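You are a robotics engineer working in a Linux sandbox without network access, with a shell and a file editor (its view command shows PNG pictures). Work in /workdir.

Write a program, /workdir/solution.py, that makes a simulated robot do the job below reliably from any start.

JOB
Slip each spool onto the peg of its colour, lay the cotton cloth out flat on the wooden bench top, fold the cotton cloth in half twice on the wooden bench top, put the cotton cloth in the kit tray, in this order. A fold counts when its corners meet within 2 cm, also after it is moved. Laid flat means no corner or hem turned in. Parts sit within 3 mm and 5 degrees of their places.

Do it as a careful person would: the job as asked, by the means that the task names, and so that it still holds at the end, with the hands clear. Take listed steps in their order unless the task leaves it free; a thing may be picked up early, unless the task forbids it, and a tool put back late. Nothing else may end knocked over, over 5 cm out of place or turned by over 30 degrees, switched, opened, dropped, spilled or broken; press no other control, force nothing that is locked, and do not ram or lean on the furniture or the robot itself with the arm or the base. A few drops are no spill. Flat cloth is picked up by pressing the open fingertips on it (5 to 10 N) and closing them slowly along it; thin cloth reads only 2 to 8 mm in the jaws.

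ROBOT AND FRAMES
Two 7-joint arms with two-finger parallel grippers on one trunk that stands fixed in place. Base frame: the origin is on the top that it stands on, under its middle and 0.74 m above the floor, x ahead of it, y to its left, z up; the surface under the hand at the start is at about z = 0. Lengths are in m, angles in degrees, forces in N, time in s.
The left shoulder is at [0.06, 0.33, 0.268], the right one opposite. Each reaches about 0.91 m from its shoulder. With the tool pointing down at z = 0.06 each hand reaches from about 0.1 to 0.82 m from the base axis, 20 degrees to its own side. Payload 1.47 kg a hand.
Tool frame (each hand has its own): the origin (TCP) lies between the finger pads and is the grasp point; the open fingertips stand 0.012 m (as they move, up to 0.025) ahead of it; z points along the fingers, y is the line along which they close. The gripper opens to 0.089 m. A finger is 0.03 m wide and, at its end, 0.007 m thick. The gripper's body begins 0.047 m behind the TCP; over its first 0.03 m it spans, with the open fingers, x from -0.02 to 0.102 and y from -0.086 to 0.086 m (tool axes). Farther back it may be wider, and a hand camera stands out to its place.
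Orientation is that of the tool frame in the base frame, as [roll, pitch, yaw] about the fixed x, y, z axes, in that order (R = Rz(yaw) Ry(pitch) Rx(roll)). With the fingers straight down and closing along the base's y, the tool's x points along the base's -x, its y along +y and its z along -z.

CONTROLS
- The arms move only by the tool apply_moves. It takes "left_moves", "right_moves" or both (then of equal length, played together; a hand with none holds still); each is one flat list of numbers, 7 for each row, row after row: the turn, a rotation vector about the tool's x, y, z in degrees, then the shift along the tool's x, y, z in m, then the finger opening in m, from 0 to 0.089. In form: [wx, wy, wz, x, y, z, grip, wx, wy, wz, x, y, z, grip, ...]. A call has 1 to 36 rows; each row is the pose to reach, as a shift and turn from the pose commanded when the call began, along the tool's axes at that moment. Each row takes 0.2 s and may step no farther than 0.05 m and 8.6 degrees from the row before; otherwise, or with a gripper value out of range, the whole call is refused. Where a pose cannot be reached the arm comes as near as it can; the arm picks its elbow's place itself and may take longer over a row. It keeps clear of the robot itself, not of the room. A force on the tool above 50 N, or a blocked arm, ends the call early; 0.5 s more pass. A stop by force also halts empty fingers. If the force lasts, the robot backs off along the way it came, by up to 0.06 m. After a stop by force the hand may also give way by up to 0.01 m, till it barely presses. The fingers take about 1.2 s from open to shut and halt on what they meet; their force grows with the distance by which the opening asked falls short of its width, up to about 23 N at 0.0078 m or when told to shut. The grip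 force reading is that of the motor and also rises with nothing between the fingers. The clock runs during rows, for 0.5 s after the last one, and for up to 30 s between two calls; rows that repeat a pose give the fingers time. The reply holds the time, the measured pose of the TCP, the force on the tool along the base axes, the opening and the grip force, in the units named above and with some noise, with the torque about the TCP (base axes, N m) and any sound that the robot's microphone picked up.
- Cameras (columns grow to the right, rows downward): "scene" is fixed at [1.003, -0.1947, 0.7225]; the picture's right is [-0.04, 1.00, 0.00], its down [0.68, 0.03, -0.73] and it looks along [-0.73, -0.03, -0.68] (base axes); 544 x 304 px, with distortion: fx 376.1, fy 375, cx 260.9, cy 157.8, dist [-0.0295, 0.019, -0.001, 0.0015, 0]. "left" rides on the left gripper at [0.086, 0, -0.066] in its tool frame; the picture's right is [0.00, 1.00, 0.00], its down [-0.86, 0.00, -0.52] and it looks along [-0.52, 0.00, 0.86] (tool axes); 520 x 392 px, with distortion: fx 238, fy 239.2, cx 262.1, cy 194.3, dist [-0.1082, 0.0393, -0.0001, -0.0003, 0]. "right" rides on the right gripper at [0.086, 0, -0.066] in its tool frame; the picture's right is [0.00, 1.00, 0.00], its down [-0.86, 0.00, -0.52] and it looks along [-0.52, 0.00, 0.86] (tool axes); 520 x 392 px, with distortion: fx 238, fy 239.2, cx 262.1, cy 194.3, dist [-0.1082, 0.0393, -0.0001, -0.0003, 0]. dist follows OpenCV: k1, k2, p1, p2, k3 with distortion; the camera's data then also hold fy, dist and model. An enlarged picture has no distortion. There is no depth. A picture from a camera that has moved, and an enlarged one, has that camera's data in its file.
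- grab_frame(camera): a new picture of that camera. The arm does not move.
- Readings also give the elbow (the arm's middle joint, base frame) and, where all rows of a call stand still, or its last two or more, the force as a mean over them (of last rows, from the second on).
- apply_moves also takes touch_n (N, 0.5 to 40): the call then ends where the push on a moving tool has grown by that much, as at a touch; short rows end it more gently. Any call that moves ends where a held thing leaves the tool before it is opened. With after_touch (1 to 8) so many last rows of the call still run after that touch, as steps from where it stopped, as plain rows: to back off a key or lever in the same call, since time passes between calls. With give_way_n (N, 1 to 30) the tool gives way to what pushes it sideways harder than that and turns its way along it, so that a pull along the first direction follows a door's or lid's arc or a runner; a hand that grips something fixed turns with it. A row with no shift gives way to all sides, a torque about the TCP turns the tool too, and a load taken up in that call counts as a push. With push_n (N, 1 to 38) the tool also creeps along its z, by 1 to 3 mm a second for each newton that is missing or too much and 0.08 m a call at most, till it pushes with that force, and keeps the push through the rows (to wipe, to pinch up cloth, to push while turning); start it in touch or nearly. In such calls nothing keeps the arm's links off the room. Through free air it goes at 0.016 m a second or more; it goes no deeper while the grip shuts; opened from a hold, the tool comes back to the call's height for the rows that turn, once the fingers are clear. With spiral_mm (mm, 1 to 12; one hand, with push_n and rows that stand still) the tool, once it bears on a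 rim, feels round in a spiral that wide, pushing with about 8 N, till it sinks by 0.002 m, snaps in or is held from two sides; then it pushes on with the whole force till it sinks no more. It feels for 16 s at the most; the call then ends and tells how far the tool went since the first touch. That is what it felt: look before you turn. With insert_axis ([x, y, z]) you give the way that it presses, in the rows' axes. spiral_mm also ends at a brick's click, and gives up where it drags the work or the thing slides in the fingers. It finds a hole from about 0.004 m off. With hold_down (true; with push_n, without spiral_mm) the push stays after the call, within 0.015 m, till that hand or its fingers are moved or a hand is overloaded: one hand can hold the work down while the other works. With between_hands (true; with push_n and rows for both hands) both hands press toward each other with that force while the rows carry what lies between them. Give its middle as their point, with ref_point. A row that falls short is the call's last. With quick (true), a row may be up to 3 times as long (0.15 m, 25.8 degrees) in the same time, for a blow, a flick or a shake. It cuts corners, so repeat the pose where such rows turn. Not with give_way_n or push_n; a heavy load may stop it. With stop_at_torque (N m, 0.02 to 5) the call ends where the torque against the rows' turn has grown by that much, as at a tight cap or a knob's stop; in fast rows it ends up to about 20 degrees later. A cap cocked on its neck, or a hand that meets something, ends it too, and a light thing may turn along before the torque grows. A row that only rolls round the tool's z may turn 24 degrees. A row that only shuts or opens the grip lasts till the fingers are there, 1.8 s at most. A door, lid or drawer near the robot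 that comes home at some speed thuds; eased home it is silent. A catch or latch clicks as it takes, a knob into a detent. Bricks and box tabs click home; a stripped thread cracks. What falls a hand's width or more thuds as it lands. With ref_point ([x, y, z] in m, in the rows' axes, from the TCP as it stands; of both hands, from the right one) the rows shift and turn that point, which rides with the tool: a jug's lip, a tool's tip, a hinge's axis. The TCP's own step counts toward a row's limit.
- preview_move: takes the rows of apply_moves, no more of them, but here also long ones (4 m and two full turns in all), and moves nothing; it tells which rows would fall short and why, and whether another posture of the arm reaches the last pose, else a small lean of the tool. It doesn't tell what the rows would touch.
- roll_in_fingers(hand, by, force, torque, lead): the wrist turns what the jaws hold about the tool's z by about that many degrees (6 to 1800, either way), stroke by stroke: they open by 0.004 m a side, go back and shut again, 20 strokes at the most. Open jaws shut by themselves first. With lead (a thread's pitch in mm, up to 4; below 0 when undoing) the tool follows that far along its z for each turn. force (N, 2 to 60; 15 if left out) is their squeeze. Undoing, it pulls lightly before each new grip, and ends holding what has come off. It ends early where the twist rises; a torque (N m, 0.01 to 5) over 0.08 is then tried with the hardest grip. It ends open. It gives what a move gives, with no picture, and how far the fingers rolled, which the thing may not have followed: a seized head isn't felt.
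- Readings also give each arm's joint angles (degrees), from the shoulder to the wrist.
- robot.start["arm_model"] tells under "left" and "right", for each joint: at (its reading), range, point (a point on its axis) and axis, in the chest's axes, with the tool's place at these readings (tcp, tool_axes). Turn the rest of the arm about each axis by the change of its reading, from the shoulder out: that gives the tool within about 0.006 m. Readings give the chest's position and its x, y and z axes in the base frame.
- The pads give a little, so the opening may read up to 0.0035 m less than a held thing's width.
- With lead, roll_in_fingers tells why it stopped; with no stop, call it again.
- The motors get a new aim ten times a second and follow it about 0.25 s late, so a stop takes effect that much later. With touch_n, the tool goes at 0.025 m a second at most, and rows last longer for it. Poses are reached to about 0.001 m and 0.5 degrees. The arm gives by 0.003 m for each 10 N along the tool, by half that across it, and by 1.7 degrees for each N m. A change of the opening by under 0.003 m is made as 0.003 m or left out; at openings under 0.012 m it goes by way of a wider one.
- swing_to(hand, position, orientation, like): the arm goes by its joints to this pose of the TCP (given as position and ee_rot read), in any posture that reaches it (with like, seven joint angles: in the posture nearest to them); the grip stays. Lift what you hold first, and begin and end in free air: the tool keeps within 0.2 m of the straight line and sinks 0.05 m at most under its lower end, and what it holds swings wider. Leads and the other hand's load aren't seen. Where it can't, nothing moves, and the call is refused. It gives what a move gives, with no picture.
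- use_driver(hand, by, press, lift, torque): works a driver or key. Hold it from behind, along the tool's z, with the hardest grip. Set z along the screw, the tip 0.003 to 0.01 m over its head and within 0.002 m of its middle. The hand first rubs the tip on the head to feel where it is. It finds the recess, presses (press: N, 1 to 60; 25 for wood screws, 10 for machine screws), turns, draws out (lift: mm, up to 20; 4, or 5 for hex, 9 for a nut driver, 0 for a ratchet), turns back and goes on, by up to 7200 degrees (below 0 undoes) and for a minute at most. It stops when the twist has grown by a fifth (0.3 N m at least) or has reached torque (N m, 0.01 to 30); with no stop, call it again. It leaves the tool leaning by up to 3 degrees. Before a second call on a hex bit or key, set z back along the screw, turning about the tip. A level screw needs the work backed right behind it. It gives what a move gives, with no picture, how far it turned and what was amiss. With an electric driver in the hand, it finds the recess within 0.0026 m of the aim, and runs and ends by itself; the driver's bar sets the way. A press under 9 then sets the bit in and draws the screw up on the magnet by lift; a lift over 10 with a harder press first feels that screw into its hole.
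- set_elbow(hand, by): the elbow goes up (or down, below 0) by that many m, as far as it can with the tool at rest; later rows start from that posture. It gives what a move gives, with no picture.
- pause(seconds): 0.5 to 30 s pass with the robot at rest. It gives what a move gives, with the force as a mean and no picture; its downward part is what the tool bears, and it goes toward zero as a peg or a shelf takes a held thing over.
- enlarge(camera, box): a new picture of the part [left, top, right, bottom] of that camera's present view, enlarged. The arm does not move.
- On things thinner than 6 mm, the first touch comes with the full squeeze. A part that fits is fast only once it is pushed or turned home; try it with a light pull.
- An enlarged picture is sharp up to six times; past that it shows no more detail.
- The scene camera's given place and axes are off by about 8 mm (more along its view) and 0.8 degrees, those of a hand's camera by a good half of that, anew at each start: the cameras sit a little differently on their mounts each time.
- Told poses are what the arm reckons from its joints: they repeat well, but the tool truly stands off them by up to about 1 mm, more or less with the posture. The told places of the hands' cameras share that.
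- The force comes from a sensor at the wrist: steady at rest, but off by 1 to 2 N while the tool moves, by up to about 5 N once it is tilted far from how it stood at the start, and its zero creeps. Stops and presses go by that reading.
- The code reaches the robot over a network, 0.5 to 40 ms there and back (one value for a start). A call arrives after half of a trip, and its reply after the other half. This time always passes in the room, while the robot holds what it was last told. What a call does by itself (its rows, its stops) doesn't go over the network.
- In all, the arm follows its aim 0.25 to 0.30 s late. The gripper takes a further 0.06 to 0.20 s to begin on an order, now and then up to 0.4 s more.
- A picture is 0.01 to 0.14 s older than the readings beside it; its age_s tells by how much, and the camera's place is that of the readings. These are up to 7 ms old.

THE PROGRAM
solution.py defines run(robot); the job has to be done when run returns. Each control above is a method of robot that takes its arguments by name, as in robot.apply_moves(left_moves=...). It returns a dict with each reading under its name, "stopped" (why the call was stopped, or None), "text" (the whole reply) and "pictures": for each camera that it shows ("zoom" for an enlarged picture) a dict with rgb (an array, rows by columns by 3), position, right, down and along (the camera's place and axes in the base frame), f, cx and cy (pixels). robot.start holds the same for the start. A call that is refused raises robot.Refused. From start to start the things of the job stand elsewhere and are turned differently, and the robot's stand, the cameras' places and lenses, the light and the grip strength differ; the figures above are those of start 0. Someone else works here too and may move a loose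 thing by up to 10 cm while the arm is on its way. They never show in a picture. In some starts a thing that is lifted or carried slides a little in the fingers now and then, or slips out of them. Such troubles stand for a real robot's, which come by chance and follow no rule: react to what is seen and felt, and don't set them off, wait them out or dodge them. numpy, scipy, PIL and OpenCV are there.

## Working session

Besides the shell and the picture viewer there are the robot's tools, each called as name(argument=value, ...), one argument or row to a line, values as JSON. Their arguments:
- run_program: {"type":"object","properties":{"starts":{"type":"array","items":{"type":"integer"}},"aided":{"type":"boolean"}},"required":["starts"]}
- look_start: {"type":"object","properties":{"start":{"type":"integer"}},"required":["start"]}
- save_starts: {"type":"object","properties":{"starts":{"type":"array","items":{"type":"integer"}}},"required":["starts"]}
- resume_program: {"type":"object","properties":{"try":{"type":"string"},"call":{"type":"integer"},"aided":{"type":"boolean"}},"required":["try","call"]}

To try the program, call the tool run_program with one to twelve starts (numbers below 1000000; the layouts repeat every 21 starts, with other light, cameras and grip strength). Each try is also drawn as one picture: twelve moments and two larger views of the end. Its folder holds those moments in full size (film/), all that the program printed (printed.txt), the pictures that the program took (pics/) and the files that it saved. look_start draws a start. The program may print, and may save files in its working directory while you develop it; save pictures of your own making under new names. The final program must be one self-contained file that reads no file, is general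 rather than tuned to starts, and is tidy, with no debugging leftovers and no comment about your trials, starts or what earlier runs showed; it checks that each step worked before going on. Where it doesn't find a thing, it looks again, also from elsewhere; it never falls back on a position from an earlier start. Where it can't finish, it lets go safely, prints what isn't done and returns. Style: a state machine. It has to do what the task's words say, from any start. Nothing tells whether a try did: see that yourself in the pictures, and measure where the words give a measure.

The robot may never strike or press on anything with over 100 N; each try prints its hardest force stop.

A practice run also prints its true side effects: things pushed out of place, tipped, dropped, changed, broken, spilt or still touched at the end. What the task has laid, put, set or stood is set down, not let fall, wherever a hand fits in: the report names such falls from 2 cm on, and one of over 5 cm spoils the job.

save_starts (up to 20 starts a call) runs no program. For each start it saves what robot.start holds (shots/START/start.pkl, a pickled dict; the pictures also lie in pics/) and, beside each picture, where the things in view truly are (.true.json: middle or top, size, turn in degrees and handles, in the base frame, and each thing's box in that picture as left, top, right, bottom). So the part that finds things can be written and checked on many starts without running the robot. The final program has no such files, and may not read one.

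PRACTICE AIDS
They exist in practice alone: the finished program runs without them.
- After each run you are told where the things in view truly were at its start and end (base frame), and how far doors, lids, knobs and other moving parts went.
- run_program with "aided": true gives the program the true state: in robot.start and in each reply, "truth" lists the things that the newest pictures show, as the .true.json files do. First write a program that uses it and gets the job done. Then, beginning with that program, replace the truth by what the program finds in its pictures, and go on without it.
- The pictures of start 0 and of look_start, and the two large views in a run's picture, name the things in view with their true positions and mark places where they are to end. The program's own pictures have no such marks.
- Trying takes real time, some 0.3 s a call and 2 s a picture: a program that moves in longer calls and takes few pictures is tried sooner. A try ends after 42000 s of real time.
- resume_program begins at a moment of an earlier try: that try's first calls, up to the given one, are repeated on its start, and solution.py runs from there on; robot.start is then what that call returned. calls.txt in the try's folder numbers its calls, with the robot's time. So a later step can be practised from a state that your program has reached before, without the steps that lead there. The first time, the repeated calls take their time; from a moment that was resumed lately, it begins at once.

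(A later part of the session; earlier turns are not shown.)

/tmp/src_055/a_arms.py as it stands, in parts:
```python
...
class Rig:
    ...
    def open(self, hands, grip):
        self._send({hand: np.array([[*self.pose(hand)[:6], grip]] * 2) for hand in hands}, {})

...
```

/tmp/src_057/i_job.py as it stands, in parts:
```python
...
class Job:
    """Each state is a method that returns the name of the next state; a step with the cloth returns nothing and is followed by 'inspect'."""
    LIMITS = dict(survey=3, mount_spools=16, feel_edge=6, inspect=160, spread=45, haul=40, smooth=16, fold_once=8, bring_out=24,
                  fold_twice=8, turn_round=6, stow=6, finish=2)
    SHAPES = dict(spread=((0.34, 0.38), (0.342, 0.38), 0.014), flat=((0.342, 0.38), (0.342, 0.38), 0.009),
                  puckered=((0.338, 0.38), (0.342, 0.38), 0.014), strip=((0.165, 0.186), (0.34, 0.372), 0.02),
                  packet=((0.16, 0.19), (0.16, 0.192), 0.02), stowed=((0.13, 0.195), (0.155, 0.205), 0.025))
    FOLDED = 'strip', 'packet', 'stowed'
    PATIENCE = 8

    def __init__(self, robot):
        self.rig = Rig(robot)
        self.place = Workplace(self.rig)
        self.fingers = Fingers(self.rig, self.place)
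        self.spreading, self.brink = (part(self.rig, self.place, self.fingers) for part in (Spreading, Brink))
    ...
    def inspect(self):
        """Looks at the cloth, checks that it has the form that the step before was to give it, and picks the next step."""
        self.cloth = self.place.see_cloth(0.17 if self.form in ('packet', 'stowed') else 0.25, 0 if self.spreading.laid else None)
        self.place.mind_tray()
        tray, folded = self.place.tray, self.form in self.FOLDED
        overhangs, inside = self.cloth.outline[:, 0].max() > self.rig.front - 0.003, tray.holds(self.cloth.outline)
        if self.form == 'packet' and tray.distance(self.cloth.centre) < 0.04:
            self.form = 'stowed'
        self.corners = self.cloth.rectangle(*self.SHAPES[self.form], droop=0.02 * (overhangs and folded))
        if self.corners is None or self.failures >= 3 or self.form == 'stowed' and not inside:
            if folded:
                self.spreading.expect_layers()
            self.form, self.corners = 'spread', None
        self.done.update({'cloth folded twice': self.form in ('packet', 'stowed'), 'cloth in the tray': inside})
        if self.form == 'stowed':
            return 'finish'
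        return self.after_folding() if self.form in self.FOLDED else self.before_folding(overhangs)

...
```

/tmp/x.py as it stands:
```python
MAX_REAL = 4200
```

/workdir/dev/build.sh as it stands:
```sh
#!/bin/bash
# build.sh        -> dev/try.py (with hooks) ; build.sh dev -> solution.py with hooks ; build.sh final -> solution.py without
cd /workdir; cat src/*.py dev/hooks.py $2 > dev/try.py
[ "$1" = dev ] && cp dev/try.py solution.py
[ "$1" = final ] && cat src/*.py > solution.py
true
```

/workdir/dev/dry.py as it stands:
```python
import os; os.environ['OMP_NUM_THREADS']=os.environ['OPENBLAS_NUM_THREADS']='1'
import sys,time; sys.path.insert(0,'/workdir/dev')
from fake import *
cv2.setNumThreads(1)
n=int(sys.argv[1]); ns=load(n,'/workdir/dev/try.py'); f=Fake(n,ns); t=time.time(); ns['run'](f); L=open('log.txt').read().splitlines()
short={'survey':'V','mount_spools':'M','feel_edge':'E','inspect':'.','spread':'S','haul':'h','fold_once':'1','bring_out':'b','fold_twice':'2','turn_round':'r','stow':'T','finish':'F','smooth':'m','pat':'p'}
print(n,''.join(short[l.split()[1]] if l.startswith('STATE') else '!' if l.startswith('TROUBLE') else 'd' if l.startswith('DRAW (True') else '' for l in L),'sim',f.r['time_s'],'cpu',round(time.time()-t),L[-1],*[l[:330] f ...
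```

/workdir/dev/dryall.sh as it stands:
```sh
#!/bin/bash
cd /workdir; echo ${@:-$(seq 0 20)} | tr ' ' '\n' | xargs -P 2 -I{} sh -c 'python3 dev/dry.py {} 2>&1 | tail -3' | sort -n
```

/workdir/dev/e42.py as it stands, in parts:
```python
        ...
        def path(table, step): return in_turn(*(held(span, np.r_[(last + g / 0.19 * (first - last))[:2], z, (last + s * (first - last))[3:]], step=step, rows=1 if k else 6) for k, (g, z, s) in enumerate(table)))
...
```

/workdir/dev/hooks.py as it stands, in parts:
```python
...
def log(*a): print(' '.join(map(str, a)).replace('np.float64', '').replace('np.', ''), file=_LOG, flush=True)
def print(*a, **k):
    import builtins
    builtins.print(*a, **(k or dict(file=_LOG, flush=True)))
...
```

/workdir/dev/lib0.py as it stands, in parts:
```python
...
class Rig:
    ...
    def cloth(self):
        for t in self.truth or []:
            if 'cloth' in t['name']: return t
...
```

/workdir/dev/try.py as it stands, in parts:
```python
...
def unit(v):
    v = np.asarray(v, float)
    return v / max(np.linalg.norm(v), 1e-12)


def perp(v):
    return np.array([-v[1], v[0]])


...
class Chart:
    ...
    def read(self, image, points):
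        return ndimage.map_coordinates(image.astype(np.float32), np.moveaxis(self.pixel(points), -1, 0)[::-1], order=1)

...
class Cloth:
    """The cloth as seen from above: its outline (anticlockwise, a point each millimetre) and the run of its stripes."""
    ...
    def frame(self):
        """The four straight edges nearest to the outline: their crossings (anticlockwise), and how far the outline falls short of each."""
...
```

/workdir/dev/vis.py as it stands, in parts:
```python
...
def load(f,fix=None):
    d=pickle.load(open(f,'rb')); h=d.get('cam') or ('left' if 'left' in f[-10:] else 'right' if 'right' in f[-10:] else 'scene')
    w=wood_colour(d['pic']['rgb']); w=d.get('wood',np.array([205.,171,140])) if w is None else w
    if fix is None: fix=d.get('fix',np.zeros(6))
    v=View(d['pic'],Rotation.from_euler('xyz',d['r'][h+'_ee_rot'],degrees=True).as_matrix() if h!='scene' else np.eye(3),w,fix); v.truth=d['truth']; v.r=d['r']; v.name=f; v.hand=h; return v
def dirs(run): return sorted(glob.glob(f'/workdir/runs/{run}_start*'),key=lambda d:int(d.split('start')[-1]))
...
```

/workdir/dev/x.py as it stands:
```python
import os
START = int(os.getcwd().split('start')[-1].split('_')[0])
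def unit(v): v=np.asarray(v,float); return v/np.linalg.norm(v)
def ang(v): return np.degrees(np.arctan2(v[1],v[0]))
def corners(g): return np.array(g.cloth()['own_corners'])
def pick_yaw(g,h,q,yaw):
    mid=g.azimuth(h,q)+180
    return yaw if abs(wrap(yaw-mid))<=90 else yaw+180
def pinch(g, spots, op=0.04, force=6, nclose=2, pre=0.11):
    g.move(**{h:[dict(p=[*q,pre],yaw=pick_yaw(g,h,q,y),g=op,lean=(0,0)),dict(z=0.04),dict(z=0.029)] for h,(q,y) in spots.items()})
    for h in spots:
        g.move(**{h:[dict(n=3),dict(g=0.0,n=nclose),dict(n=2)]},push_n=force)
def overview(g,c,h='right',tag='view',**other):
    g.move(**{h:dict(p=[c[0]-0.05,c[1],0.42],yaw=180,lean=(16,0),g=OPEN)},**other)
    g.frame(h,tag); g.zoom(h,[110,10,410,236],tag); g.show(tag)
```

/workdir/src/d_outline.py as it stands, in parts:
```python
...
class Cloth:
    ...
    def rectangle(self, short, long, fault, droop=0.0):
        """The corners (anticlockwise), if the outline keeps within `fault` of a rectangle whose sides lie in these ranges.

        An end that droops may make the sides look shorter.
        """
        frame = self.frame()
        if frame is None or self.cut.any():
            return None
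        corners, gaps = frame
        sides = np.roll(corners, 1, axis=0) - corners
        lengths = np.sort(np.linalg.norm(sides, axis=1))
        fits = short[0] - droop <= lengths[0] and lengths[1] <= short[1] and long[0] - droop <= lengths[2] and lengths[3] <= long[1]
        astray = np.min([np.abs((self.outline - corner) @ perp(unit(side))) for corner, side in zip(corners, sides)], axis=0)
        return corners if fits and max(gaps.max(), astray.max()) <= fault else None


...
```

```bash
cd /workdir; ls runs | sed 's/_start.*//' | sort -u | tail -20 | tr '\n' ' '; python3 /tmp/reg.py 044 046 047 049 051 052 053 055 057 2>&1 | cut -c1-230 | tail -70
```

```text
041 042 043 044 045 046 047 048 049 050 051 052 053 054 055 056 057 058 059 060 052_180 c157  F1  7 rear [3, 3]     front [0, 1]     sides [174, 178, 354, 355] gaps [3, 2, 2, 1] | b 13 | F2  8 [172, 176, 177, 180] [2, 2, 2, 2] | end 3 [174, 179, 180, 185] [2, 2, 3, 3]
057_197 c161  F1 14 rear [7, 4]     front [2, -2]    sides [176, 177, 356, 360] gaps [3, 3, 1, 3] | b 14 | F2  7 [175, 176, 176, 180] [1, 2, 1, 3] | end 4 [172, 176, 178, 185] [1, 3, 3, 4]
049_160 c153  F1  8 rear [2, 0]     front [-1, 3]    sides [176, 176, 351, 355] gaps [2, 0, 1, 1] | b 12 | F2 11 [173, 174, 176, 179] [1, 3, 1, 2] | end 5 [178, 181, 182, 182] [1, 3, 2, 5]
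057_200 c174  F1  4 rear [1, 0]     front [2, -3]    sides [178, 178, 355, 357] gaps [4, 1, 0, 1] | b  4 | F2  9 [174, 175, 176, 178] [2, 3, 1, 1] | end 5 [175, 177, 181, 183] [2, 1, 0, 4]
044_135 c187  F1 11 rear [5, 1]     front [3, 4]     sides [176, 176, 356, 360] gaps [4, 3, 1, 5] | b 11 | F2  6 [174, 174, 178, 180] [1, 2, 1, 2] | end 6 [174, 178, 179, 185] [1, 3, 1, 6]
044_143 c357  F1  2 rear [-1, -2]   front [1, 1]     sides [175, 176, 354, 355] gaps [3, 3, 2, 4] | b  4 | F2 13 [173, 175, 178, 179] [2, 1, 1, 4] | end 6 [162, 164, 174, 184] [4, 2, 1, 3]
044_144 c138  F1 12 rear [-1, 2]    front [2, -1]    sides [176, 178, 355, 356] gaps [1, 3, 2, 0] | b 20 | F2  8 [174, 177, 177, 180] [2, 2, 1, 1] | end 6 [175, 176, 177, 184] [2, 2, 1, 0]
052_178 c157  F1  4 rear [3, 3]     front [-1, 2]    sides [176, 178, 354, 356] gaps [3, 2, 3, 1] | b  8 | F2  6 [174, 176, 176, 180] [3, 2, 2, 1] | end 6 [175, 181, 183, 186] [1, 3, 2, 3]
044_137 c180  F1  6 rear [1, 1]     front [2, -1]    sides [176, 178, 353, 357] gaps [3, 2, 1, 3] | b 11 | F2 12 [174, 174, 177, 180] [1, 5, 2, 3] | end 7 [179, 179, 180, 180] [2, 3, 3, 4]
049_157 c165  F1  3 rear [2, 0]     front [1, 3]     sides [174, 176, 352, 356] gaps [2, 1, 1, 3] | b  4 | F2  5 [174, 175, 178, 179] [1, 0, 3, 4] | end 7 [158, 159, 182, 182] [1, 2, 5, 1]
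057_192 c210  F1 13 rear [5, -1]    front [3, -1]    sides [175, 177, 348, 360] gaps [2, 1, 0, 3] | b 15 | F2 14 [176, 176, 176, 178] [2, 2, 1, 2] | end 7 [177, 180, 181, 182] [0, 2, 1, 1]
049_162 c351  F1  6 rear [1, -1]    front [5, 0]     sides [174, 177, 350, 357] gaps [2, 2, 17, 2] | b  7 | F2  9 [172, 173, 176, 178] [3, 2, 2, 1] | end 8 [165, 168, 170, 188] [1, 2, 4, 3]
052_181 c165  F1  6 rear [2, 1]     front [2, 4]     sides [174, 176, 350, 351] gaps [1, 0, 1, 1] | b 11 | F2 14 [174, 175, 177, 177] [1, 2, 2, 2] | end 8 [176, 179, 181, 181] [2, 3, 2, 4]
052_186 c177  F1  6 rear [1, -2]    front [0, -2]    sides [175, 178, 354, 357] gaps [1, 1, 2, 2] | b 14 | F2  5 [174, 176, 176, 179] [1, 2, 2, 1] | end 8 [176, 180, 181, 184] [3, 2, 3, 3]
052_187 c137  F1  4 rear [1, -3]    front [2, -2]    sides [176, 177, 353, 358] gaps [1, 2, 2, 3] | b 11 | F2 11 [176, 176, 178, 180] [2, 1, 6, 2] | end 8 [179, 179, 180, 183] [2, 3, 1, 8]
057_190 c138  F1  8 rear [1, -2]    front [4, -1]    sides [175, 178, 358, 358] gaps [1, 3, 2, 1] | b 10 | F2  7 [175, 175, 175, 179] [2, 2, 2, 2] | end 8 [173, 176, 179, 184] [2, 1, 5, 2]
044_136 c171  F1  8 rear [2, -1]    front [2, 0]     sides [175, 178, 353, 358] gaps [4, 3, 0, 4] | b 10 | F2 13 [175, 178, 180, 180] [2, 1, 2, 4] | end 9 [177, 178, 179, 181] [1, 3, 3, 4]
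044_139 c151  F1  5 rear [0, 1]     front [2, 4]     sides [176, 178, 352, 355] gaps [2, 1, 0, 3] | b 12 | F2 13 [174, 177, 177, 180] [1, 3, 2, 3] | end 9 [170, 177, 177, 183] [2, 1, 2, 1]
049_155 c185  F1  7 rear [7, 2]     front [7, -1]    sides [176, 176, 355, 358] gaps [1, 3, 0, 3] | b  8 | F2 11 [175, 176, 176, 177] [2, 2, 1, 1] | end 9 [164, 175, 177, 181] [2, 0, 4, 5]
049_156 c155  F1  4 rear [3, -1]    front [1, -1]    sides [176, 178, 350, 355] gaps [2, 3, 2, 3] | b  5 | F2  7 [176, 176, 178, 179] [1, 2, 1, 2] | end 9 [177, 179, 181, 183] [2, 2, 1, 3]
049_163 c175  F1  4 rear [2, 0]     front [3, -2]    sides [175, 177, 354, 359] gaps [2, 2, 1, 4] | b  4 | F2  4 [173, 177, 178, 181] [2, 1, 1, 0] | end 9 [176, 179, 179, 184] [2, 2, 1, 2]
049_164 c249  F1  5 rear [0, -1]    front [4, -3]    sides [175, 176, 355, 356] gaps [2, 2, 1, 2] | b  5 | F2 11 [174, 177, 177, 178] [1, 1, 1, 4] | end 9 [177, 179, 181, 184] [2, 2, 5, 2]
052_184 c158  F1  8 rear [6, 0]     front [8, -1]    sides [172, 174, 353, 353] gaps [3, 2, 2, 3] | b  7 | F2 17 [170, 173, 174, 177] [1, 2, 1, 2] | end 9 [175, 182, 184, 186] [1, 1, 1, 2]
057_196 c140  F1  4 rear [1, 1]     front [2, 3]     sides [175, 177, 354, 354] gaps [3, 2, 2, 1] | b  9 | F2 10 [174, 177, 179, 180] [2, 1, 7, 1] | end 9 [180, 181, 181, 181] [2, 2, 4, 8]
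044_142 c139  F1  5 rear [1, -1]    front [2, -5]    sides [175, 176, 354, 355] gaps [2, 2, 2, 2] | b  6 | F2 10 [173, 174, 179, 180] [1, 1, 2, 1] | end 10 [174, 179, 179, 181] [2, 3, 1, 3]
052_177 c321  F1  5 rear [3, -2]    front [5, -1]    sides [176, 177, 353, 361] gaps [2, 3, 1, 8] | b  5 | F2  8 [174, 174, 176, 179] [1, 2, 2, 2] | end 10 [177, 179, 180, 183] [3, 1, 8, 2]
057_194 c256  F1  9 rear [1, 2]     front [6, 0]     sides [172, 176, 353, 354] gaps [10, 2, 1, 4] | b 20 | F2 17 [176, 178, 178, 182] [1, 2, 2, 7] | end 10 [178, 181, 182, 185] [1, 2, 2, 6]
049_165 c155  F1 12 rear [5, 3]     front [2, -1]    sides [175, 177, 354, 356] gaps [2, 3, 3, 1] | b 20 | F2 11 [173, 176, 178, 180] [1, 2, 1, 2] | end 11 [175, 179, 180, 182] [2, 3, 1, 3]
057_201 c138  F1  9 rear [2, -2]    front [3, 0]     sides [175, 176, 350, 357] gaps [4, 2, 2, 3] | b 15 | F2 13 [175, 176, 176, 178] [1, 2, 2, 5] | end 11 [177, 179, 181, 181] [1, 3, 2, 4]
052_172 c179  F1  7 rear [7, -2]    front [3, -1]    sides [175, 176, 349, 361] gaps [5, 0, 1, 6] | b  7 | F2 12 [175, 177, 177, 177] [1, 1, 1, 5] | end 13 [175, 181, 182, 186] [2, 1, 4, 3]
052_183 c279  F1  4 rear [3, 0]     front [1, 4]     sides [174, 176, 350, 353] gaps [7, 13, 2, 2] | b  8 | F2 11 [174, 175, 176, 177] [3, 1, 4, 1] | end 13 [173, 175, 182, 186] [3, 1, 3, 4]
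057_193 c162  F1 21 rear [1, 3]     front [4, -18]   sides [174, 176, 348, 355] gaps [4, 1, 1, 3] | b 26 | F2 16 [175, 175, 176, 180] [2, 2, 3, 1] | end 13 [162, 164, 181, 186] [2, 2, 1, 7]
044_141 c195  F1 11 rear [3, 0]     front [3, -3]    sides [177, 177, 353, 356] gaps [7, 0, 2, 3] | b 16 | F2 17 [174, 174, 178, 178] [1, 1, 2, 7] | end 14 [164, 167, 174, 182] [2, 3, 2, 3]
049_168 c294  F1 14 rear [10, -3]   front [6, 3]     sides [176, 176, 356, 356] gaps [3, 3, 0, 6] | b 14 | F2  8 [174, 175, 175, 179] [5, 1, 3, 2] | end 14 [160, 161, 175, 184] [3, 1, 4, 0]
044_134 c149  F1 20 rear [7, 8]     front [1, -1]    sides [177, 177, 355, 358] gaps [1, 3, 1, 4] | b 20 | F2 12 [175, 177, 179, 182] [1, 1, 3, 2] | end 16 [179, 180, 181, 183] [1, 3, 5, 10]
049_158 c218  F1 10 rear [7, 2]     front [9, -4]    sides [177, 178, 354, 361] gaps [3, 2, 1, 4] | b 10 | F2 15 [174, 175, 176, 179] [1, 2, 1, 2] | end 16 [172, 178, 183, 186] [3, 1, 6, 6]
057_191 c158  F1 10 rear [0, 0]     front [3, 6]     sides [176, 177, 352, 356] gaps [5, 8, 2, 3] | b 18 | F2 11 [174, 175, 176, 180] [3, 2, 2, 2] | end 16 [172, 181, 181, 188] [4, 3, 2, 1]
044_147 c301  F1 13 rear [3, 2]     front [-1, -1]   sides [174, 177, 354, 357] gaps [3, 3, 3, 3] | b 13 | F2 18 [175, 176, 176, 180] [1, 2, 1, 6] | end 17 [179, 179, 181, 183] [1, 1, 6, 1]
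049_152 c273  F1  8 rear [7, -3]    front [5, 0]     sides [174, 178, 350, 359] gaps [6, 2, 2, 5] | b  8 | F2 14 [175, 176, 176, 177] [1, 1, 2, 3] | end 17 [174, 175, 177, 183] [3, 2, 3, 1]
052_189 c268  F1  3 rear [2, -2]    front [0, 1]     sides [174, 177, 356, 357] gaps [5, 2, 0, 4] | b  7 | F2  8 [174, 174, 176, 177] [2, 1, 2, 2] | end 17 [179, 181, 181, 182] [2, 2, 3, 6]
044_ 63 c186  F1 11 rear [10, 3]    front [10, 1]    sides [175, 178, 351, 361] gaps [3, 0, 4, 3] | b 14 | F2 22 [176, 177, 179, 179] [1, 2, 5, 8] | end 19 [154, 164, 183, 183] [2, 1, 10, 2]
044_101 c157  F1  6 rear [3, 3]     front [0, 2]     sides [175, 177, 355, 355] gaps [2, 1, 2, 1] | b 12 | F2 16 [173, 174, 179, 180] [1, 1, 2, 1] | end 23 [153, 179, 182, 189] [1, 2, 8, 1]
049_171 c280  F1  4 rear [-2, 1]    front [3, -2]    sides [176, 177, 353, 356] gaps [5, 2, 1, 4] | b  6 | F2 13 [173, 175, 176, 177] [2, 2, 2, 0] | end 28 [174, 178, 179, 182] [2, 3, 1, 0]
057_198 c183  F1 18 rear [11, -3]   front [14, 11]   sides [172, 176, 356, 365] gaps [11, 7, 14, 2] | b 18 | F2 26 [173, 178, 178, 179] [0, 3, 10, 3] | end 31 [177, 182, 184, 187] [3, 0, 11, 13]
44
```

```bash
cd /workdir; cat > /tmp/pk.py <<'E'
import sys,glob,re,collections,numpy as np
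S=collections.defaultdict(list)
for run in sys.argv[1:]:
    for d in sorted(glob.glob(f'/workdir/runs/{run}_start*')):
        L=open(d+'/log.txt').read().splitlines(); state=None; form=None
        for l in L:
            if l.startswith('STATE') and l.split()[1]!='inspect':
                state=l.split()[1]
                if state=='fold_once': form='strip'
                if state=='fold_twice': form='packet'
                if state=='stow': form='stowed'
                if state in('spread','haul','smooth'): form=None
            if l.startswith('SEEN') and form:
                m=re.search(r"'sides', (\[.*?\]), 'gaps', (\[.*?\])",l)
                if m: S[form,state].append((max(eval(m.group(2))),max(eval(m.group(1))),d[-12:]))
for k,v in S.items():
    print(k,len(v),'gaps',sorted(x[0] for x in v)[-12:],'long',sorted(x[1] for x in v)[-12:])
E
python3 /tmp/pk.py 044 049 052 057; grep -m3 SEEN runs/057_start190/log.txt; cat dev/hooks.py
```

```text
('strip', 'fold_once') 44 gaps [5, 5, 6, 6, 6, 7, 8, 8, 10, 13, 14, 17] long [358, 358, 359, 359, 360, 360, 360, 361, 361, 361, 361, 365]
('strip', 'bring_out') 45 gaps [5, 6, 6, 7, 7, 7, 7, 8, 10, 10, 14, 15] long [357, 357, 357, 357, 357, 358, 358, 358, 359, 360, 360, 362]
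('packet', 'fold_twice') 45 gaps [5, 5, 5, 5, 6, 6, 7, 7, 7, 8, 9, 10] long [180, 180, 180, 180, 180, 180, 180, 180, 181, 182, 182, 353]
('packet', 'turn_round') 44 gaps [4, 4, 4, 5, 5, 5, 6, 6, 7, 7, 7, 13] long [180, 180, 180, 180, 180, 180, 180, 180, 181, 181, 181, 182]
('packet', 'bring_out') 44 gaps [5, 5, 5, 5, 5, 5, 5, 6, 7, 8, 9, 10] long [180, 180, 180, 180, 180, 180, 181, 181, 181, 181, 182, 182]
('stowed', 'stow') 44 gaps [6, 6, 6, 6, 7, 8, 8, 8, 8, 10, 10, 13] long [185, 185, 186, 186, 186, 186, 186, 186, 187, 188, 188, 189]
SEEN inspect0 area 0.259 cut 0 None -> spread
SEEN inspect0 area 0.782 cut 0 ('corners', [[625, -229], [628, 118], [339, 118], [345, -229]], 'sides', [280, 347, 288, 347], 'gaps', [0, 1, 2, 2]) -> haul
SEEN inspect0 area 0.989 cut 0 ('corners', [[607, -237], [608, 119], [254, 120], [254, -229]], 'sides', [353, 356, 354, 349], 'gaps', [4, 5, 1, 0]) -> smooth


# ---- development hooks (not part of the final program)
import os, pickle, time, traceback
START = int(os.getcwd().split('start')[-1].split('_')[0])
_LOG = open('log.txt', 'w')
def log(*a): print(' '.join(map(str, a)).replace('np.float64', '').replace('np.', ''), file=_LOG, flush=True)
def print(*a, **k):
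    import builtins
    builtins.print(*a, **(k or dict(file=_LOG, flush=True)))
def mm(x): return np.round(np.asarray(x, float) * 1000).astype(int).tolist()
class Dev: t = 0; n = 0; truth = None; t0 = time.time(); tag = ''; job = None; why = None; cloth = None
def tcloth(): return Dev.cloth
def tspread():
    c = np.array(Dev.cloth['own_corners']); d = sorted(dist(a, b) for i, a in enumerate(c) for b in c[:i]); return mm([d[1], d[-1]])
def show(tag=''):
    c = tcloth()
    if c: log('TRUE', tag, 'call', Dev.n, mm(c['own_corners']), 'open', c['lies_open'], 'top', c['top_z'], 'spread', tspread())
_call = Rig.call
def _logged(self, control, **kw):
    r = _call(self, control, **kw)
    Dev.n += 1
    if r.get('truth'):
        Dev.truth = r['truth']; Dev.cloth = next((t for t in Dev.truth if 'cloth' in t['name'] and 'own_corners' in t), Dev.cloth)
    if 'left_position' in r and not r.get('pictures'):
        opt = ' '.join(f'{k}={v}' for k, v in kw.items() if k not in ('left_moves', 'right_moves', 'like', 'position', 'orientation', 'hand', 'insert_axis'))
        Dev.t = r['time_s']
        for h in HANDS:
            if h + '_moves' in kw or kw.get('hand') == h:
                log(f"  [{Dev.n}] t={r['time_s']} {h[0]}{' swing' * (control == 'swing_to')} p={self.position(h).round(4).tolist()} o={[round(x) for x in self.pose(h)[3:6]]} F={r[h+'_force']} w={self.width(h)} gf={r[h+'_gripper_force']} j={[round(x) for x in self.joints(h)]} {opt} {'STOP '+r['stopped'][:110] if r['stopped'] else ''}")
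        if 'spiral_mm' in kw: log('   TEXT', r.get('text', '')[-300:].replace('\n', ' '))
    return r
Rig.call = _logged
_view = Eyes._view
def _view2(self, hand, picture):
    v = _view(self, hand, picture)
    if type(self.rig.robot).__name__ != 'Fake' or os.environ.get('KEEP'):
        pickle.dump(dict(pic=picture, cam=hand, truth=Dev.truth, wood=v.wood, fix=self.fix[hand], r={k: x for k, x in self.rig.now.items() if k not in ('pictures', 'truth', 'text', 'arm_model')}), open(f"k{Dev.n:03d}_{Dev.tag}_{hand}.pkl", 'wb'))
    return v
Eyes._view = _view2
def explain(rig,balls):
    R=Arm.RADII; out={}
    D=spatial.distance.cdist(balls['left'],balls['right'])-R[:,None]-R; out['arms%s'%(tuple(int(i) for i in np.unravel_index(D.argmin(),D.shape)),)]=D.min()
    out['rack']=(np.linalg.norm(np.maximum(balls['right'][:,:2]-[rig.RACK_FRONT,rig.right_edge-0.015],0),axis=1)-R).min()
    for h,own in balls.items():
        h=h[0]; out[h+'wall']=(own[:,0]-R).min()-rig.REAR_LIMIT
        out[h+'bench']=(np.linalg.norm(np.maximum(own[Arm.PALM,::2]-[rig.front,0],0),axis=1)-R[Arm.PALM]).min()
        out[h+'sway']=rig.ELBOW_SWAY-abs((own[5,:2]-own[2,:2])@perp(unit(own[11,:2]-own[2,:2])))
        D=spatial.distance.cdist(own,rig.things[:,:3])-R[:,None]-rig.things[:,3]; i,j=np.unravel_index(D.argmin(),D.shape); out[f"{h}{i}{'pole' if j<len(Rig.POLE) else 'spool' if j>=len(rig.things)-4 else 'rim'}"]=D.min()
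        out[h+'self']=(np.linalg.norm(own[Arm.HAND,None]-own[:3],axis=2)-R[Arm.HAND,None]-R[:3]).min()+0.015
    k=min(out,key=out.get); return f'{k}{out[k]*1000:.0f}'
class Lazy:
    def __init__(s, *a): s.a = a
    def __repr__(s): return explain(*s.a)
_inv, _gap = Arm.inverse, Rig.gap
def _inv2(self, q, position, rot, **k):
    r = _inv(self, q, position, rot, **k)
    if r is None: Dev.why = f'IK{self.hand[0]}{mm(position)}{np.round(q).astype(int).tolist()}'.replace(' ', '')
    return r
def _gap2(self, balls):
    v = _gap(self, balls)
    if v < 0:
        Dev.why = Lazy(self, dict(balls))
    return v
Arm.inverse, Rig.gap = _inv2, _gap2
def _state(name):
    f = getattr(Job, name)
    def g(self):
        Dev.job = self; Dev.tag = name + (str(dict(spread=0, flat=0, puckered=0, strip=1).get(self.form, 2)) if name == 'inspect' else ''); c0 = time.process_time()
        log('STATE', name, 't', Dev.t, 'real', round(time.time() - Dev.t0))
        if name in globals().get('STOP_AT', ()) or time.time() - Dev.t0 > globals().get('MAX_REAL', 5400): return 'end'
        try:
            r = f(self)
        except Trouble as e:
            log('TROUBLE', e, [f'{x.name}:{x.lineno}' for x in traceback.extract_tb(e.__traceback__)[1:]], Dev.why); show('trouble'); raise
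        except Exception:
            log('CRASH', traceback.format_exc()); raise
        if name == 'survey':
            p = self.place; log('SURVEY', 'front', mm(self.rig.front), 'right', mm(self.rig.right_edge), 'tray', mm(p.tray.centre), 'cloth', mm(p.cloth_at), {h: (mm(x[:3]), np.degrees(x[3:]).round(2).tolist()) for h, x in p.eyes.fix.items()})
        if name == 'mount_spools': log('SPOOLS', [(mm(t['centre']), t['tilt']) for t in Dev.truth or [] if 'spool' in t['name']], 'filled', self.place.tray.filled, 'pegs', mm(list(self.place.tray.pegs.values())))
        if name == 'feel_edge': log('FRONT', round(self.rig.front, 4))
        if name == 'inspect':
            c = self.cloth; fr = c.frame()
            log('SEEN', Dev.tag, 'area', round(c.area / SIZE ** 2, 3), 'cut', int(c.cut.sum()), fr and ('corners', mm(fr[0]), 'sides', mm(np.linalg.norm(fr[0] - np.roll(fr[0], 1, 0), axis=1)), 'gaps', mm(fr[1])), '->', r); show(Dev.tag)
        if time.process_time() - c0 > 5: log('  cpu', round(time.process_time() - c0))
        return r
    setattr(Job, name, g)
for _n in Job.LIMITS: _state(_n)
def _trace(cls, name, say):
    f = getattr(cls, name)
    def g(self, *a, **k):
        try: r = f(self, *a, **k)
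        except Trouble: log(name.upper(), 'failed', say(self, None, *a, **k)); raise
        log(name.upper(), say(self, r, *a, **k)); return r
    setattr(cls, name, g)
_w = lambda s: [(s.rig.width(h), s.rig.now[h + '_gripper_force']) for h in HANDS]
_trace(Fingers, 'pinch', lambda s, r, ways, d: ({h: (mm(w['tip'][:2]), round(w['yaw']), np.round(w['lean']).tolist()) for h, w in ways.items()}, _w(s)))
_trace(Spreading, 'lay_by', lambda s, r, facing, ends: (r, facing, [(mm(ends[h].place), getattr(Dev, 'worths', {}).get(id(ends[h]), 0)) for h in HANDS], mm(s.place.cloth_at) if r else str(Dev.why)))
_trace(Spreading, 'draw', lambda s, r, c, f, t: (r, mm(c.place), round(c.clean, 2), mm(t)))
_trace(Brink, 'clamp', lambda s, r, front, *a: (r, {h: mm(x) for h, x in front.items()}, _w(s)) if r is not False else (r, Dev.why))
_trace(Folding, 'first', lambda s, r, *a: mm(s.place.cloth_at))
_trace(Stowing, 'stow', lambda s, r, *a: (mm(s.place.tray.bay), round(bearing(s.place.tray.along)), s.rig.pose('left')[3:6].round().tolist()))
_trace(Spools, 'slip_on', lambda s, r, peg, tilt: (r, np.round(peg * 1000, 1).tolist(), tilt, round(s.height(), 4)))
_share = hanging_depths
def hanging_depths(view, left, right):
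    v = _share(view, left, right); log('HANG', round(np.median(v), 3), 'span', mm(dist(left, right)), 'max', round(v.max(), 3)); show('hang')
    pickle.dump(dict(pic=view.picture, cam='scene', truth=Dev.truth, wood=view.wood, tips=(left, right), r={}), open(f'k{Dev.n:03d}_hang_scene.pkl', 'wb')); return v
_choices = Spreading.choices
def _choices2(self, cloth):
    r = _choices(self, cloth); Dev.worths = {}
    for k, (w, a, b) in enumerate(r): Dev.worths[id(a)] = Dev.worths[id(b)] = f"{'fresh' if a.jaws < 0.045 else '#'}{k}:{w:.1f}"
    log('CHOICES', 'stale', self.stale, [(round(float(w), 1), mm(a.place), mm(b.place)) for w, a, b in r[:4]]); return r
Spreading.choices = _choices2
_trace(Spools, 'lift_out', lambda s, r, spot: (mm(spot), [(mm(t['centre']), t['tilt'], t['yaw']) for t in Dev.truth or [] if 'spool' in t['name']]))
_trace(Spools, 'stand_up', lambda s, r, spot: (mm(spot), [(mm(t['centre']), t['tilt'], t['yaw']) for t in Dev.truth or [] if 'spool' in t['name']]))
_trace(Spools, 'take', lambda s, r, spot, axis, *a: (r, mm(spot), axis, Dev.why, s.rig.pose(s.hand)[3:6].round().tolist(), [(mm(t['centre']), t['tilt'], t['yaw']) for t in Dev.truth or [] if 'spool' in t['name'] and t['tilt'] > 5]))
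_carry = Fingers.carry
def _carry2(self, ways):
    _carry(self, ways)
    if Dev.tag in ('fold_twice', 'stow') and len(ways['left']) == 2 and max(map(self.rig.width, HANDS)) > 0.005 and type(self.rig.robot).__name__ != 'Fake':
        self.place.eyes.wide(max(HANDS, key=self.rig.width))
Fingers.carry = _carry2
_trace(Fingers, 'stroke', lambda s, r, corners, centre, pull=0.0: (r, {h: mm(c) for h, c in corners.items()}, 'pull', mm(pull), '' if r else Dev.why))
def _dragged(self, corner, f=Folding.dragged):
    r = f(self, corner); log('DRAGGED', mm(corner), round(float(r) * 1000, 1)); show('k=.82'); return r
Folding.dragged = _dragged
_carry_b = Fingers.carry
def _carry3(self, ways):
    _carry_b(self, ways)
    if Dev.tag == 'fold_twice' and len(ways['left']) == 2 and type(self.rig.robot).__name__ != 'Fake':
        self.place.eyes.wide('right'); show('clamp' if 'by' not in ways['left'][0] else 'landed')
Fingers.carry = _carry3
_carry_c = Fingers.carry
def _carry4(self, ways):
    if Dev.tag == 'spread' and len(ways['left']) == 6 and ways['left'][1].get('rows') == 6:
        rows = (self.rig.plan(ways) or [None])[0]
        log('LAYPATH', [mm(np.array(ways['left'][k]['p'])[::2]) for k in (0, -1)], rows and {h: np.round(min(r, key=lambda x: x[0])[3:6]).tolist() for h, r in rows.items()})
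    _carry_c(self, ways)
Fingers.carry = _carry4
```

```bash
cd /workdir; python3 - <<'E'
p='src/i_job.py'; s=open(p).read()
s=s.replace("strip=((0.165, 0.186), (0.34, 0.372), 0.02),","strip=((0.165, 0.186), (0.34, 0.364), 0.02),")
s=s.replace("packet=((0.16, 0.19), (0.16, 0.192), 0.02)","packet=((0.16, 0.19), (0.16, 0.192), 0.0105)")
s=s.replace("""        self.corners = self.cloth.rectangle(*self.SHAPES[self.form], droop=0.02 * (overhangs and folded))
""","""        short, long, fault = self.SHAPES[self.form]
        curl = 0.005 * np.clip(self.spreading.stale, 0, 2) * (self.form == 'spread')
        self.corners = self.cloth.rectangle(short, long, fault + curl, droop=0.02 * (overhangs and folded))
""")
s=s.replace('''        """Looks at the cloth, checks that it has the form that the step before was to give it, and picks the next step."""''','''        """Looks at the cloth, checks that it has the form that the step before was to give it, and picks the next step.

        A corner that further layings do not open is taken for a curl, which smoothing has to remove.
        """''')
open(p,'w').write(s)
p='src/d_outline.py'; s=open(p).read()
s=s.replace("max(gaps.max(), astray.max()) <= fault else None","max(gaps.max(), astray.max()) <= fault + droop / 4 else None")
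s=s.replace("An end that droops may make the sides look shorter.","An end that droops may make the sides look shorter and less straight.")
open(p,'w').write(s)
E
cat > /tmp/astray.py <<'E'
import sys,glob,re,pickle,collections,os
os.makedirs('/tmp/z_start0',exist_ok=True); os.chdir('/tmp/z_start0')
sys.path.insert(0,'/workdir/dev')
E
sed -n 1,40p dev/top.py; sed -n 1,200p src/e_bench.py
```

```text
# top.py RUN cols scale start:call ...   rectified top views (x up, y left) with true corners
from vis import *
run,cols,sc=sys.argv[1],int(sys.argv[2]),float(sys.argv[3]); ims=[]; half=float(os.environ.get('HALF',0.23))
for a in sys.argv[4:]:
    s,k=a.split(':'); f=glob.glob(f'/workdir/runs/{run}_start{s}/k{int(k):03d}_*.pkl')[0]; v=load(f)
    c=[t for t in v.truth if 'own_corners' in t][0]; C=np.array(c['own_corners']); mid=(C[:,:2].min(0)+C[:,:2].max(0))/2 if c['lies_open']>0.7 else np.array(c['centre'][:2])
    ch=Chart(mid,half,half/230,-90); im=show(v.sample(ch.points,0.003)[0])[::-1].copy()
    for i,p in enumerate(C):
        q=ch.pixel(p[:2]); q=(int(q[0]),int(im.shape[0]-1-q[1])); cv2.circle(im,q,3,(255,0,0),-1); cv2.putText(im,f'{i} z{round(p[2]*1000)}',(q[0]-14,q[1]-6),0,0.42,(200,0,0),1)
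    cv2.putText(im,f"{a} open {c['lies_open']} top {c['top_z']}",(3,13),0,0.5,(0,0,0),1); ims.append(im)
montage(ims,cols,sc)


# ---------------------------------------------------------------- the workplace

class Workplace:
    """The bench, the tray and the cloth as last seen, and the ways to look at them."""
    SURVEY = [(0.45, 0.4, 0.28, -70, 0), (0.45, 0.28, 0.4, 0, 12), (0.48, 0.18, 0.28, 70, 0), (0.5, 0.16, 0.17, 40, 0)]

    def __init__(self, rig):
        self.rig, self.eyes = rig, Eyes(rig)
        self.tray = self.cloth_at = None
        self.dazzled = dict.fromkeys(HANDS, False)

    def tour(self, poses, aside=0.0):
        """Pictures from both hands at each of these mirrored poses. Poses that cannot be reached are tried again after the others."""
        seen = {}
        for pose in poses * 2:
            x, y, z, turn, lean = pose
            ways = {h: dict(p=[x + aside, (y + aside) * SIDE[h], z], yaw=180 + turn * SIDE[h], lean=(lean, 0), grip=OPEN, ease=True) for h in HANDS}
            if pose not in seen and self.rig.reach(ways):
                seen[pose] = {hand: self.eyes.wide(hand) for hand in HANDS}
        return {hand: [views[hand] for views in seen.values()] for hand in HANDS}

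    def survey(self, aside):
        """Finds the tray, the cloth and the edges of the bench, and how the hand cameras sit on their mounts."""
        views = self.tour(self.SURVEY, aside)
        self.tray = self._any_tray(views['left'] + views['right'])
        for hand in HANDS:
            chart = Chart([0.42, 0.3 * SIDE[hand]], [0.3, 0.55], 0.002)
            fix = calibrate(views[hand], chart, self.tray.distance(chart.points) > 0.03)
            if fix is None:
                raise Trouble(f'the {hand} camera sees too little bare wood')
            self.eyes.fix[hand] = fix
            self.dazzled[hand] = np.mean([view.picture['rgb'][..., 1] > 250 for view in views[hand]]) > 0.3
            views[hand] = [view.refixed(fix) for view in views[hand]]
        self.rig.front, self.rig.right_edge = bench_edges(views, Chart([0.5, -0.3], [0.25, 0.7], 0.002))
        self.cloth_at = self._any_cloth(views['right'] + views['left'])

    def _any_tray(self, views):
        """The tray from these views, or else from a better look at where they show its coloured discs."""
        def better():
            discs = [point for view in views for point, _ in find_discs(view, view.middle(), 0.35)]
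            for turn in (0, 35, -35) if discs else ():
                yield self.look(np.median(discs, axis=0), 0.3, turn=turn)

        for view in itertools.chain(sorted(views, key=lambda view: -view.position[2])[:4], better()):
            tray = find_tray(view, view.middle(), 0.35, self.tray)
            if tray:
                return tray
        raise Trouble('the tray is not in view')

    def _any_cloth(self, views):
        seen = []
        for view in views:
            with contextlib.suppress(Trouble):
                seen.append(Cloth(view, view.middle(), 0.5))
        if not seen:
            raise Trouble('the cloth is not in view')
        return max(seen, key=lambda cloth: cloth.area).centre

    def feel_front(self):
        """Finds the front edge of the bench exactly, by touching it lightly with shut fingers."""
        rig = self.rig
        above = dict(tip=[rig.front + 0.04, -0.3, 0.06], yaw=180, lean=(6, 0), grip=0.0)
        down = {'right': at_height(above, -0.015, step=0.006)}
        if not self.alone('right', above, down):
            raise Trouble('the front edge is out of reach')
        if rig.move(down, touch_n=4):
            rig.front += 0.035
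            raise Trouble('the bench reaches further than expected')
        touched = rig.move({'right': dict(by=[-0.05, 0, 0], step=0.004)}, touch_n=3)
        x, _, z = rig.position('right')
        rig.go({'right': [dict(by=[0.02, 0, 0]), dict(z=0.1)]})
        expected, rig.front = rig.front, x - z * np.tan(np.radians(6)) - 0.0185
        if not touched or abs(rig.front - expected) > 0.012:
            raise Trouble('the front edge is not where it was expected')

    def room(self, points):
        """How far these points are from the tray, the robot's feet and the right edge of the bench."""
        posts = [np.linalg.norm(points - post, axis=-1) - 0.075 for post in [arm.base for arm in self.rig.arm.values()] + [(0, 0)]]
        return np.min([points[..., 1] - self.rig.right_edge, self.tray.distance(points), *posts], axis=0)

    def lanes(self, depth, half, wanted=-0.06):
        """Values of y at which the bench is free for `half` to each side and for `depth` from its front edge, the best first."""
        lane = Chart([self.rig.front - depth / 2, 0], [depth / 2, half], 0.01).points
        rooms = {y: self.room(lane + [0, y]).min() for y in np.arange(-0.6, 0.1, 0.015)}
        free = [y for y, room in rooms.items() if room > 0.004]
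        if not free:
            raise Trouble('there is no room for the cloth on the bench')
        return sorted(free, key=lambda y: abs(y - wanted) + 2 * max(0.035 - rooms[y], 0))

    def strain(self, hand, point, near, far):
        """How far this point is outside the ring in which the hand works easily."""
        radius = dist(point, self.rig.arm[hand].base)
        return max(near - radius, 0) + max(radius - far, 0)

    def parked(self, hand, azimuth=5):
        heading = SIDE[hand] * azimuth
        return dict(p=[*(self.rig.arm[hand].base + 0.42 * towards(heading)), 0.27], yaw=heading + 180, grip=OPEN)

    def alone(self, hand, way, *stages):
        """Takes one hand to this waypoint and parks the other clear of it and of the stages after it. Returns whether it did."""
        return any(self.rig.reach({hand: way, OTHER[hand]: self.parked(OTHER[hand], azimuth)}, *stages) for azimuth in (5, 30, 55))

    def look(self, centre, half, heading=None, turn=0, hand=None, grip=OPEN):
        """A picture from above of what lies within `half` of this place, square to `heading` if that is given.

        It is taken by the hand on that side, unless its camera is overexposed.
        """
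        hands = [hand] if hand else sorted(HANDS if centre[1] > 0.05 else HANDS[::-1], key=self.dazzled.get)
        height = np.clip(half / 0.46, 0.25, 0.53)
        for hand, shift in itertools.product(hands, (0, 0.04, -0.04, 0.08, -0.08, 0.12, -0.12, 0.16, -0.16, 0.2, -0.2, 0.25, -0.25)):
            yaw = self.rig.arm[hand].azimuth(centre) + 180 + turn
            if heading is not None:
                yaw += (heading - yaw + 45) % 90 - 45
            lean = (np.degrees(np.arctan2(shift, height)) - 17) * towards(yaw)
            tcp = [*(centre - shift * towards(yaw)), height] - tool_axes(yaw, *lean) @ self.eyes.mount[hand].position
            if self.alone(hand, dict(p=tcp, yaw=yaw, lean=lean, grip=grip)):
                return self.eyes.close(hand, centre, half)
        raise Trouble('no place to look from')

    def see_tray(self, hand=None, grip=OPEN, wide=False):
        for half, turn in ((0.3 if wide else 0.2, 0), (0.3, 35), (0.3, -35)):
            view = self.look(self.tray.centre, half, turn=turn, hand=hand, grip=grip)
            tray = find_tray(view, self.tray.centre, half + 0.05, self.tray)
            if tray:
                self.tray = tray
                return view
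        raise Trouble('the tray is not in view')

    def see_spools(self, wide):
        """Looks for the tray and for the spools that are off their pegs; if it finds none of those, from elsewhere too."""
        view = self.see_tray(wide=wide)
        tray = self.tray
        tray.toppled = [spot for spot, _ in find_toppled(view, tray.centre, 0.3, tray)]
        tray.loose = sorted(tray.loose, key=lambda spot: dist(spot, tray.bay))[:len(tray.empty()) - len(tray.toppled)]
        if tray.empty() and not tray.loose and not tray.toppled:
            for view in sum(self.tour(self.SURVEY[:3]).values(), []):
                tray.toppled = tray.toppled or [spot for spot, _ in find_toppled(view, view.middle(), 0.35, tray)]
        return tray

    def mind_tray(self):
        """Keeps the hands clear of the tray and its spools, wherever the parked left hand now sees them."""
        view = self.eyes.wide('left')
        self.tray = find_tray(view, self.tray.centre, 0.3, self.tray) or self.tray
        self.rig.things = np.vstack([Rig.POLE, self.tray.rim_balls(), self.tray.spool_balls(self.tray.colours)])

    def see_cloth(self, half=0.25, heading=None):
        """The cloth from above; where a part of it is out of sight, from elsewhere too."""
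        seen = []
        for turn in (0, 0, 40, -40):
            try:
                seen.append(Cloth(self.look(self.cloth_at, half, heading, turn), self.cloth_at, half + 0.1))
            except Trouble:
                self.cloth_at, heading = self._any_cloth(sum(self.tour(self.SURVEY[:3]).values(), [])), None
                continue
            self.cloth_at, half, heading = seen[-1].centre, min(half + 0.06, 0.3), None
            if not seen[-1].cut.any():
                return seen[-1]
        if not seen:
            raise Trouble('the cloth is not in view')
        return max(seen, key=lambda cloth: cloth.area)
```

```bash
cd /workdir; dev/build.sh x /tmp/x.py; cat dev/vis.py | head -40; ls runs/057_start190 | grep -i inspect
```

```text
import pickle,glob,sys,os,numpy as np,cv2,time,json
ns={}
exec(''.join(open(f).read() for f in sorted(glob.glob('/workdir/src/*.py'))),ns); globals().update(ns)
np.set_printoptions(precision=3,suppress=True,linewidth=200)
def load(f,fix=None):
    d=pickle.load(open(f,'rb')); h=d.get('cam') or ('left' if 'left' in f[-10:] else 'right' if 'right' in f[-10:] else 'scene')
    w=wood_colour(d['pic']['rgb']); w=d.get('wood',np.array([205.,171,140])) if w is None else w
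    if fix is None: fix=d.get('fix',np.zeros(6))
    v=View(d['pic'],Rotation.from_euler('xyz',d['r'][h+'_ee_rot'],degrees=True).as_matrix() if h!='scene' else np.eye(3),w,fix); v.truth=d['truth']; v.r=d['r']; v.name=f; v.hand=h; return v
def dirs(run): return sorted(glob.glob(f'/workdir/runs/{run}_start*'),key=lambda d:int(d.split('start')[-1]))
def show(rgb): return np.ascontiguousarray(np.clip(rgb*[205,171,140],0,255).astype(np.uint8))
def montage(ims,cols,scale=1.0,path='/workdir/dev/v.png'):
    ims=[cv2.resize(np.clip(i,0,255).astype(np.uint8),None,fx=scale,fy=scale,interpolation=cv2.INTER_AREA) for i in ims]
    H=max(i.shape[0] for i in ims); W=max(i.shape[1] for i in ims)
    ims=[cv2.copyMakeBorder(i if i.ndim==3 else np.dstack([i]*3),0,H-i.shape[0],0,W-i.shape[1],0,0) for i in ims]
    while len(ims)%cols: ims.append(ims[0]*0)
    cv2.imwrite(path,np.vstack([np.hstack(ims[i:i+cols]) for i in range(0,len(ims),cols)])[...,::-1])
if os.path.exists('/workdir/dev/v.png'): os.remove('/workdir/dev/v.png')
k071_inspect0_right.pkl
k072_inspect0_left.pkl
k089_inspect0_right.pkl
k090_inspect0_left.pkl
k103_inspect0_right.pkl
k104_inspect0_left.pkl
k125_inspect0_right.pkl
k126_inspect0_left.pkl
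k137_inspect1_right.pkl
k138_inspect1_left.pkl
k146_inspect1_right.pkl
k147_inspect1_left.pkl
k165_inspect2_right.pkl
k166_inspect2_left.pkl
k176_inspect2_right.pkl
k177_inspect2_left.pkl
k185_inspect2_right.pkl
k186_inspect2_left.pkl
k199_inspect2_left.pkl
k200_inspect2_left.pkl
```

```bash
cd /workdir/dev; cat > /tmp/astray.py <<'E'
import sys; sys.path.insert(0,'/workdir/dev')
from vis import *
import re,collections
S=collections.defaultdict(list)
for run in sys.argv[1:]:
  for d in dirs(run):
    L=open(d+'/log.txt').read().splitlines(); state=None; seen=None
    for l in L:
        if l.startswith('STATE') and l.split()[1]!='inspect': state=l.split()[1]
        if l.startswith('SEEN'): seen=l
        if l.startswith('TRUE inspect') and l.split()[1][-1] in '12' and state!='stow':
            n=int(l.split()[3]); f=glob.glob(f'{d}/k{n-1:03d}_inspect*.pkl')
            m=re.search(r"'corners', (\[\[.*?\]\])",seen)
            if not f or not m: continue
            v=load(f[0]); c=np.array(eval(m.group(1))).mean(0)/1000
            try: cl=Cloth(v,c,0.27 if l.split()[1][-1]=='2' else 0.35)
            except Trouble: continue
            fr=cl.frame()
            if fr is None: continue
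            corners,gaps=fr; sides=np.roll(corners,1,axis=0)-corners
            a=np.min([np.abs((cl.outline-k)@perp(unit(s))) for k,s in zip(corners,sides)],axis=0).max()
            S[l.split()[1][-1],state].append((round(max(a,gaps.max())*1000,1),round(np.linalg.norm(sides,axis=1).max()*1000),d[-12:]))
for k,v in S.items(): print(k,len(v),[(float(a),d) for a,_,d in sorted(v)[-6:]],sorted(x[1] for x in v)[-5:])
E
time python3 /tmp/astray.py 044 049 052 057 & (cd /workdir; sleep 1; timeout 500 dev/dryall.sh 0 3 6 9 12 15); wait
```

```text
('1', 'fold_once') 44 [(7.8, '057_start191'), (7.9, '052_start177'), (9.9, '057_start194'), (13.3, '052_start183'), (14.2, '057_start198'), (17.4, '049_start162')] [361, 361, 361, 361, 364]
('1', 'bring_out') 45 [(7.9, '057_start194'), (8.5, '057_start193'), (10.1, '049_start171'), (10.4, '052_start183'), (14.4, '057_start198'), (15.3, '049_start162')] [358, 359, 359, 360, 361]
('1', 'fold_twice') 1 [(9.4, '/044_start63')] [354]
('2', 'fold_twice') 44 [(6.3, '057_start194'), (6.5, '044_start147'), (6.9, '/044_start63'), (7.0, '057_start196'), (7.1, '052_start187'), (10.3, '057_start198')] [180, 181, 181, 181, 181]
('2', 'turn_round') 44 [(5.8, '044_start147'), (6.5, '052_start187'), (6.6, '044_start134'), (6.7, '/044_start63'), (6.7, '057_start196'), (12.9, '057_start198')] [180, 181, 181, 181, 182]
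('2', 'bring_out') 44 [(6.1, '044_start141'), (6.2, '052_start189'), (6.7, '044_start147'), (7.6, '044_start134'), (8.3, '057_start194'), (10.7, '057_start198')] [181, 181, 182, 182, 182]
0 VMME.Sd.S.h.m.1.b.2.r.b.T.F sim 353.7 cpu 25 The job is done.
3 VMME.Sd.S.h.m.1.b.2.r.b.T.F sim 345.5 cpu 28 The job is done.
6 VMME.Sd.S.h.m.1.b.2.r.b.T.F sim 353.0 cpu 28 The job is done.
9 VMME.S.h.m.1.b.2.r.b.T.F sim 328.7 cpu 23 The job is done.
12 VMME.S.h.m.1.b.2.r.b.T.F sim 324.0 cpu 24 The job is done.
15 VMME.S.h.m.1.b.2.r.b.T.F sim 345.5 cpu 26 The job is done.
real	0m46.112s
user	0m22.644s
sys	0m2.114s
```

```bash
cd /workdir; sed -i 's/(0.16, 0.192), 0.0105)/(0.16, 0.192), 0.0095)/' src/i_job.py; dev/build.sh x /tmp/x.py; dev/dryall.sh 1 20; dev/build.sh final; cp -r src /tmp/src_061; python3 -m pyflakes solution.py 2>&1 | head; grep -n "open(\|pickle\|truth\|import " solution.py
```

```text
1 VMME.S.h.m.1.b.2.r.b.T.F sim 326.6 cpu 20 The job is done.
20 VMME.S.h.m.1.b.2.r.b.T.F sim 320.8 cpu 21 The job is done.
python3.13: No module named pyflakes
2:import collections
3:import contextlib
4:import copy
5:import itertools
7:import cv2
8:import numpy as np
9:from scipy import ndimage, optimize, spatial
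10:from scipy.spatial.transform import Rotation
```

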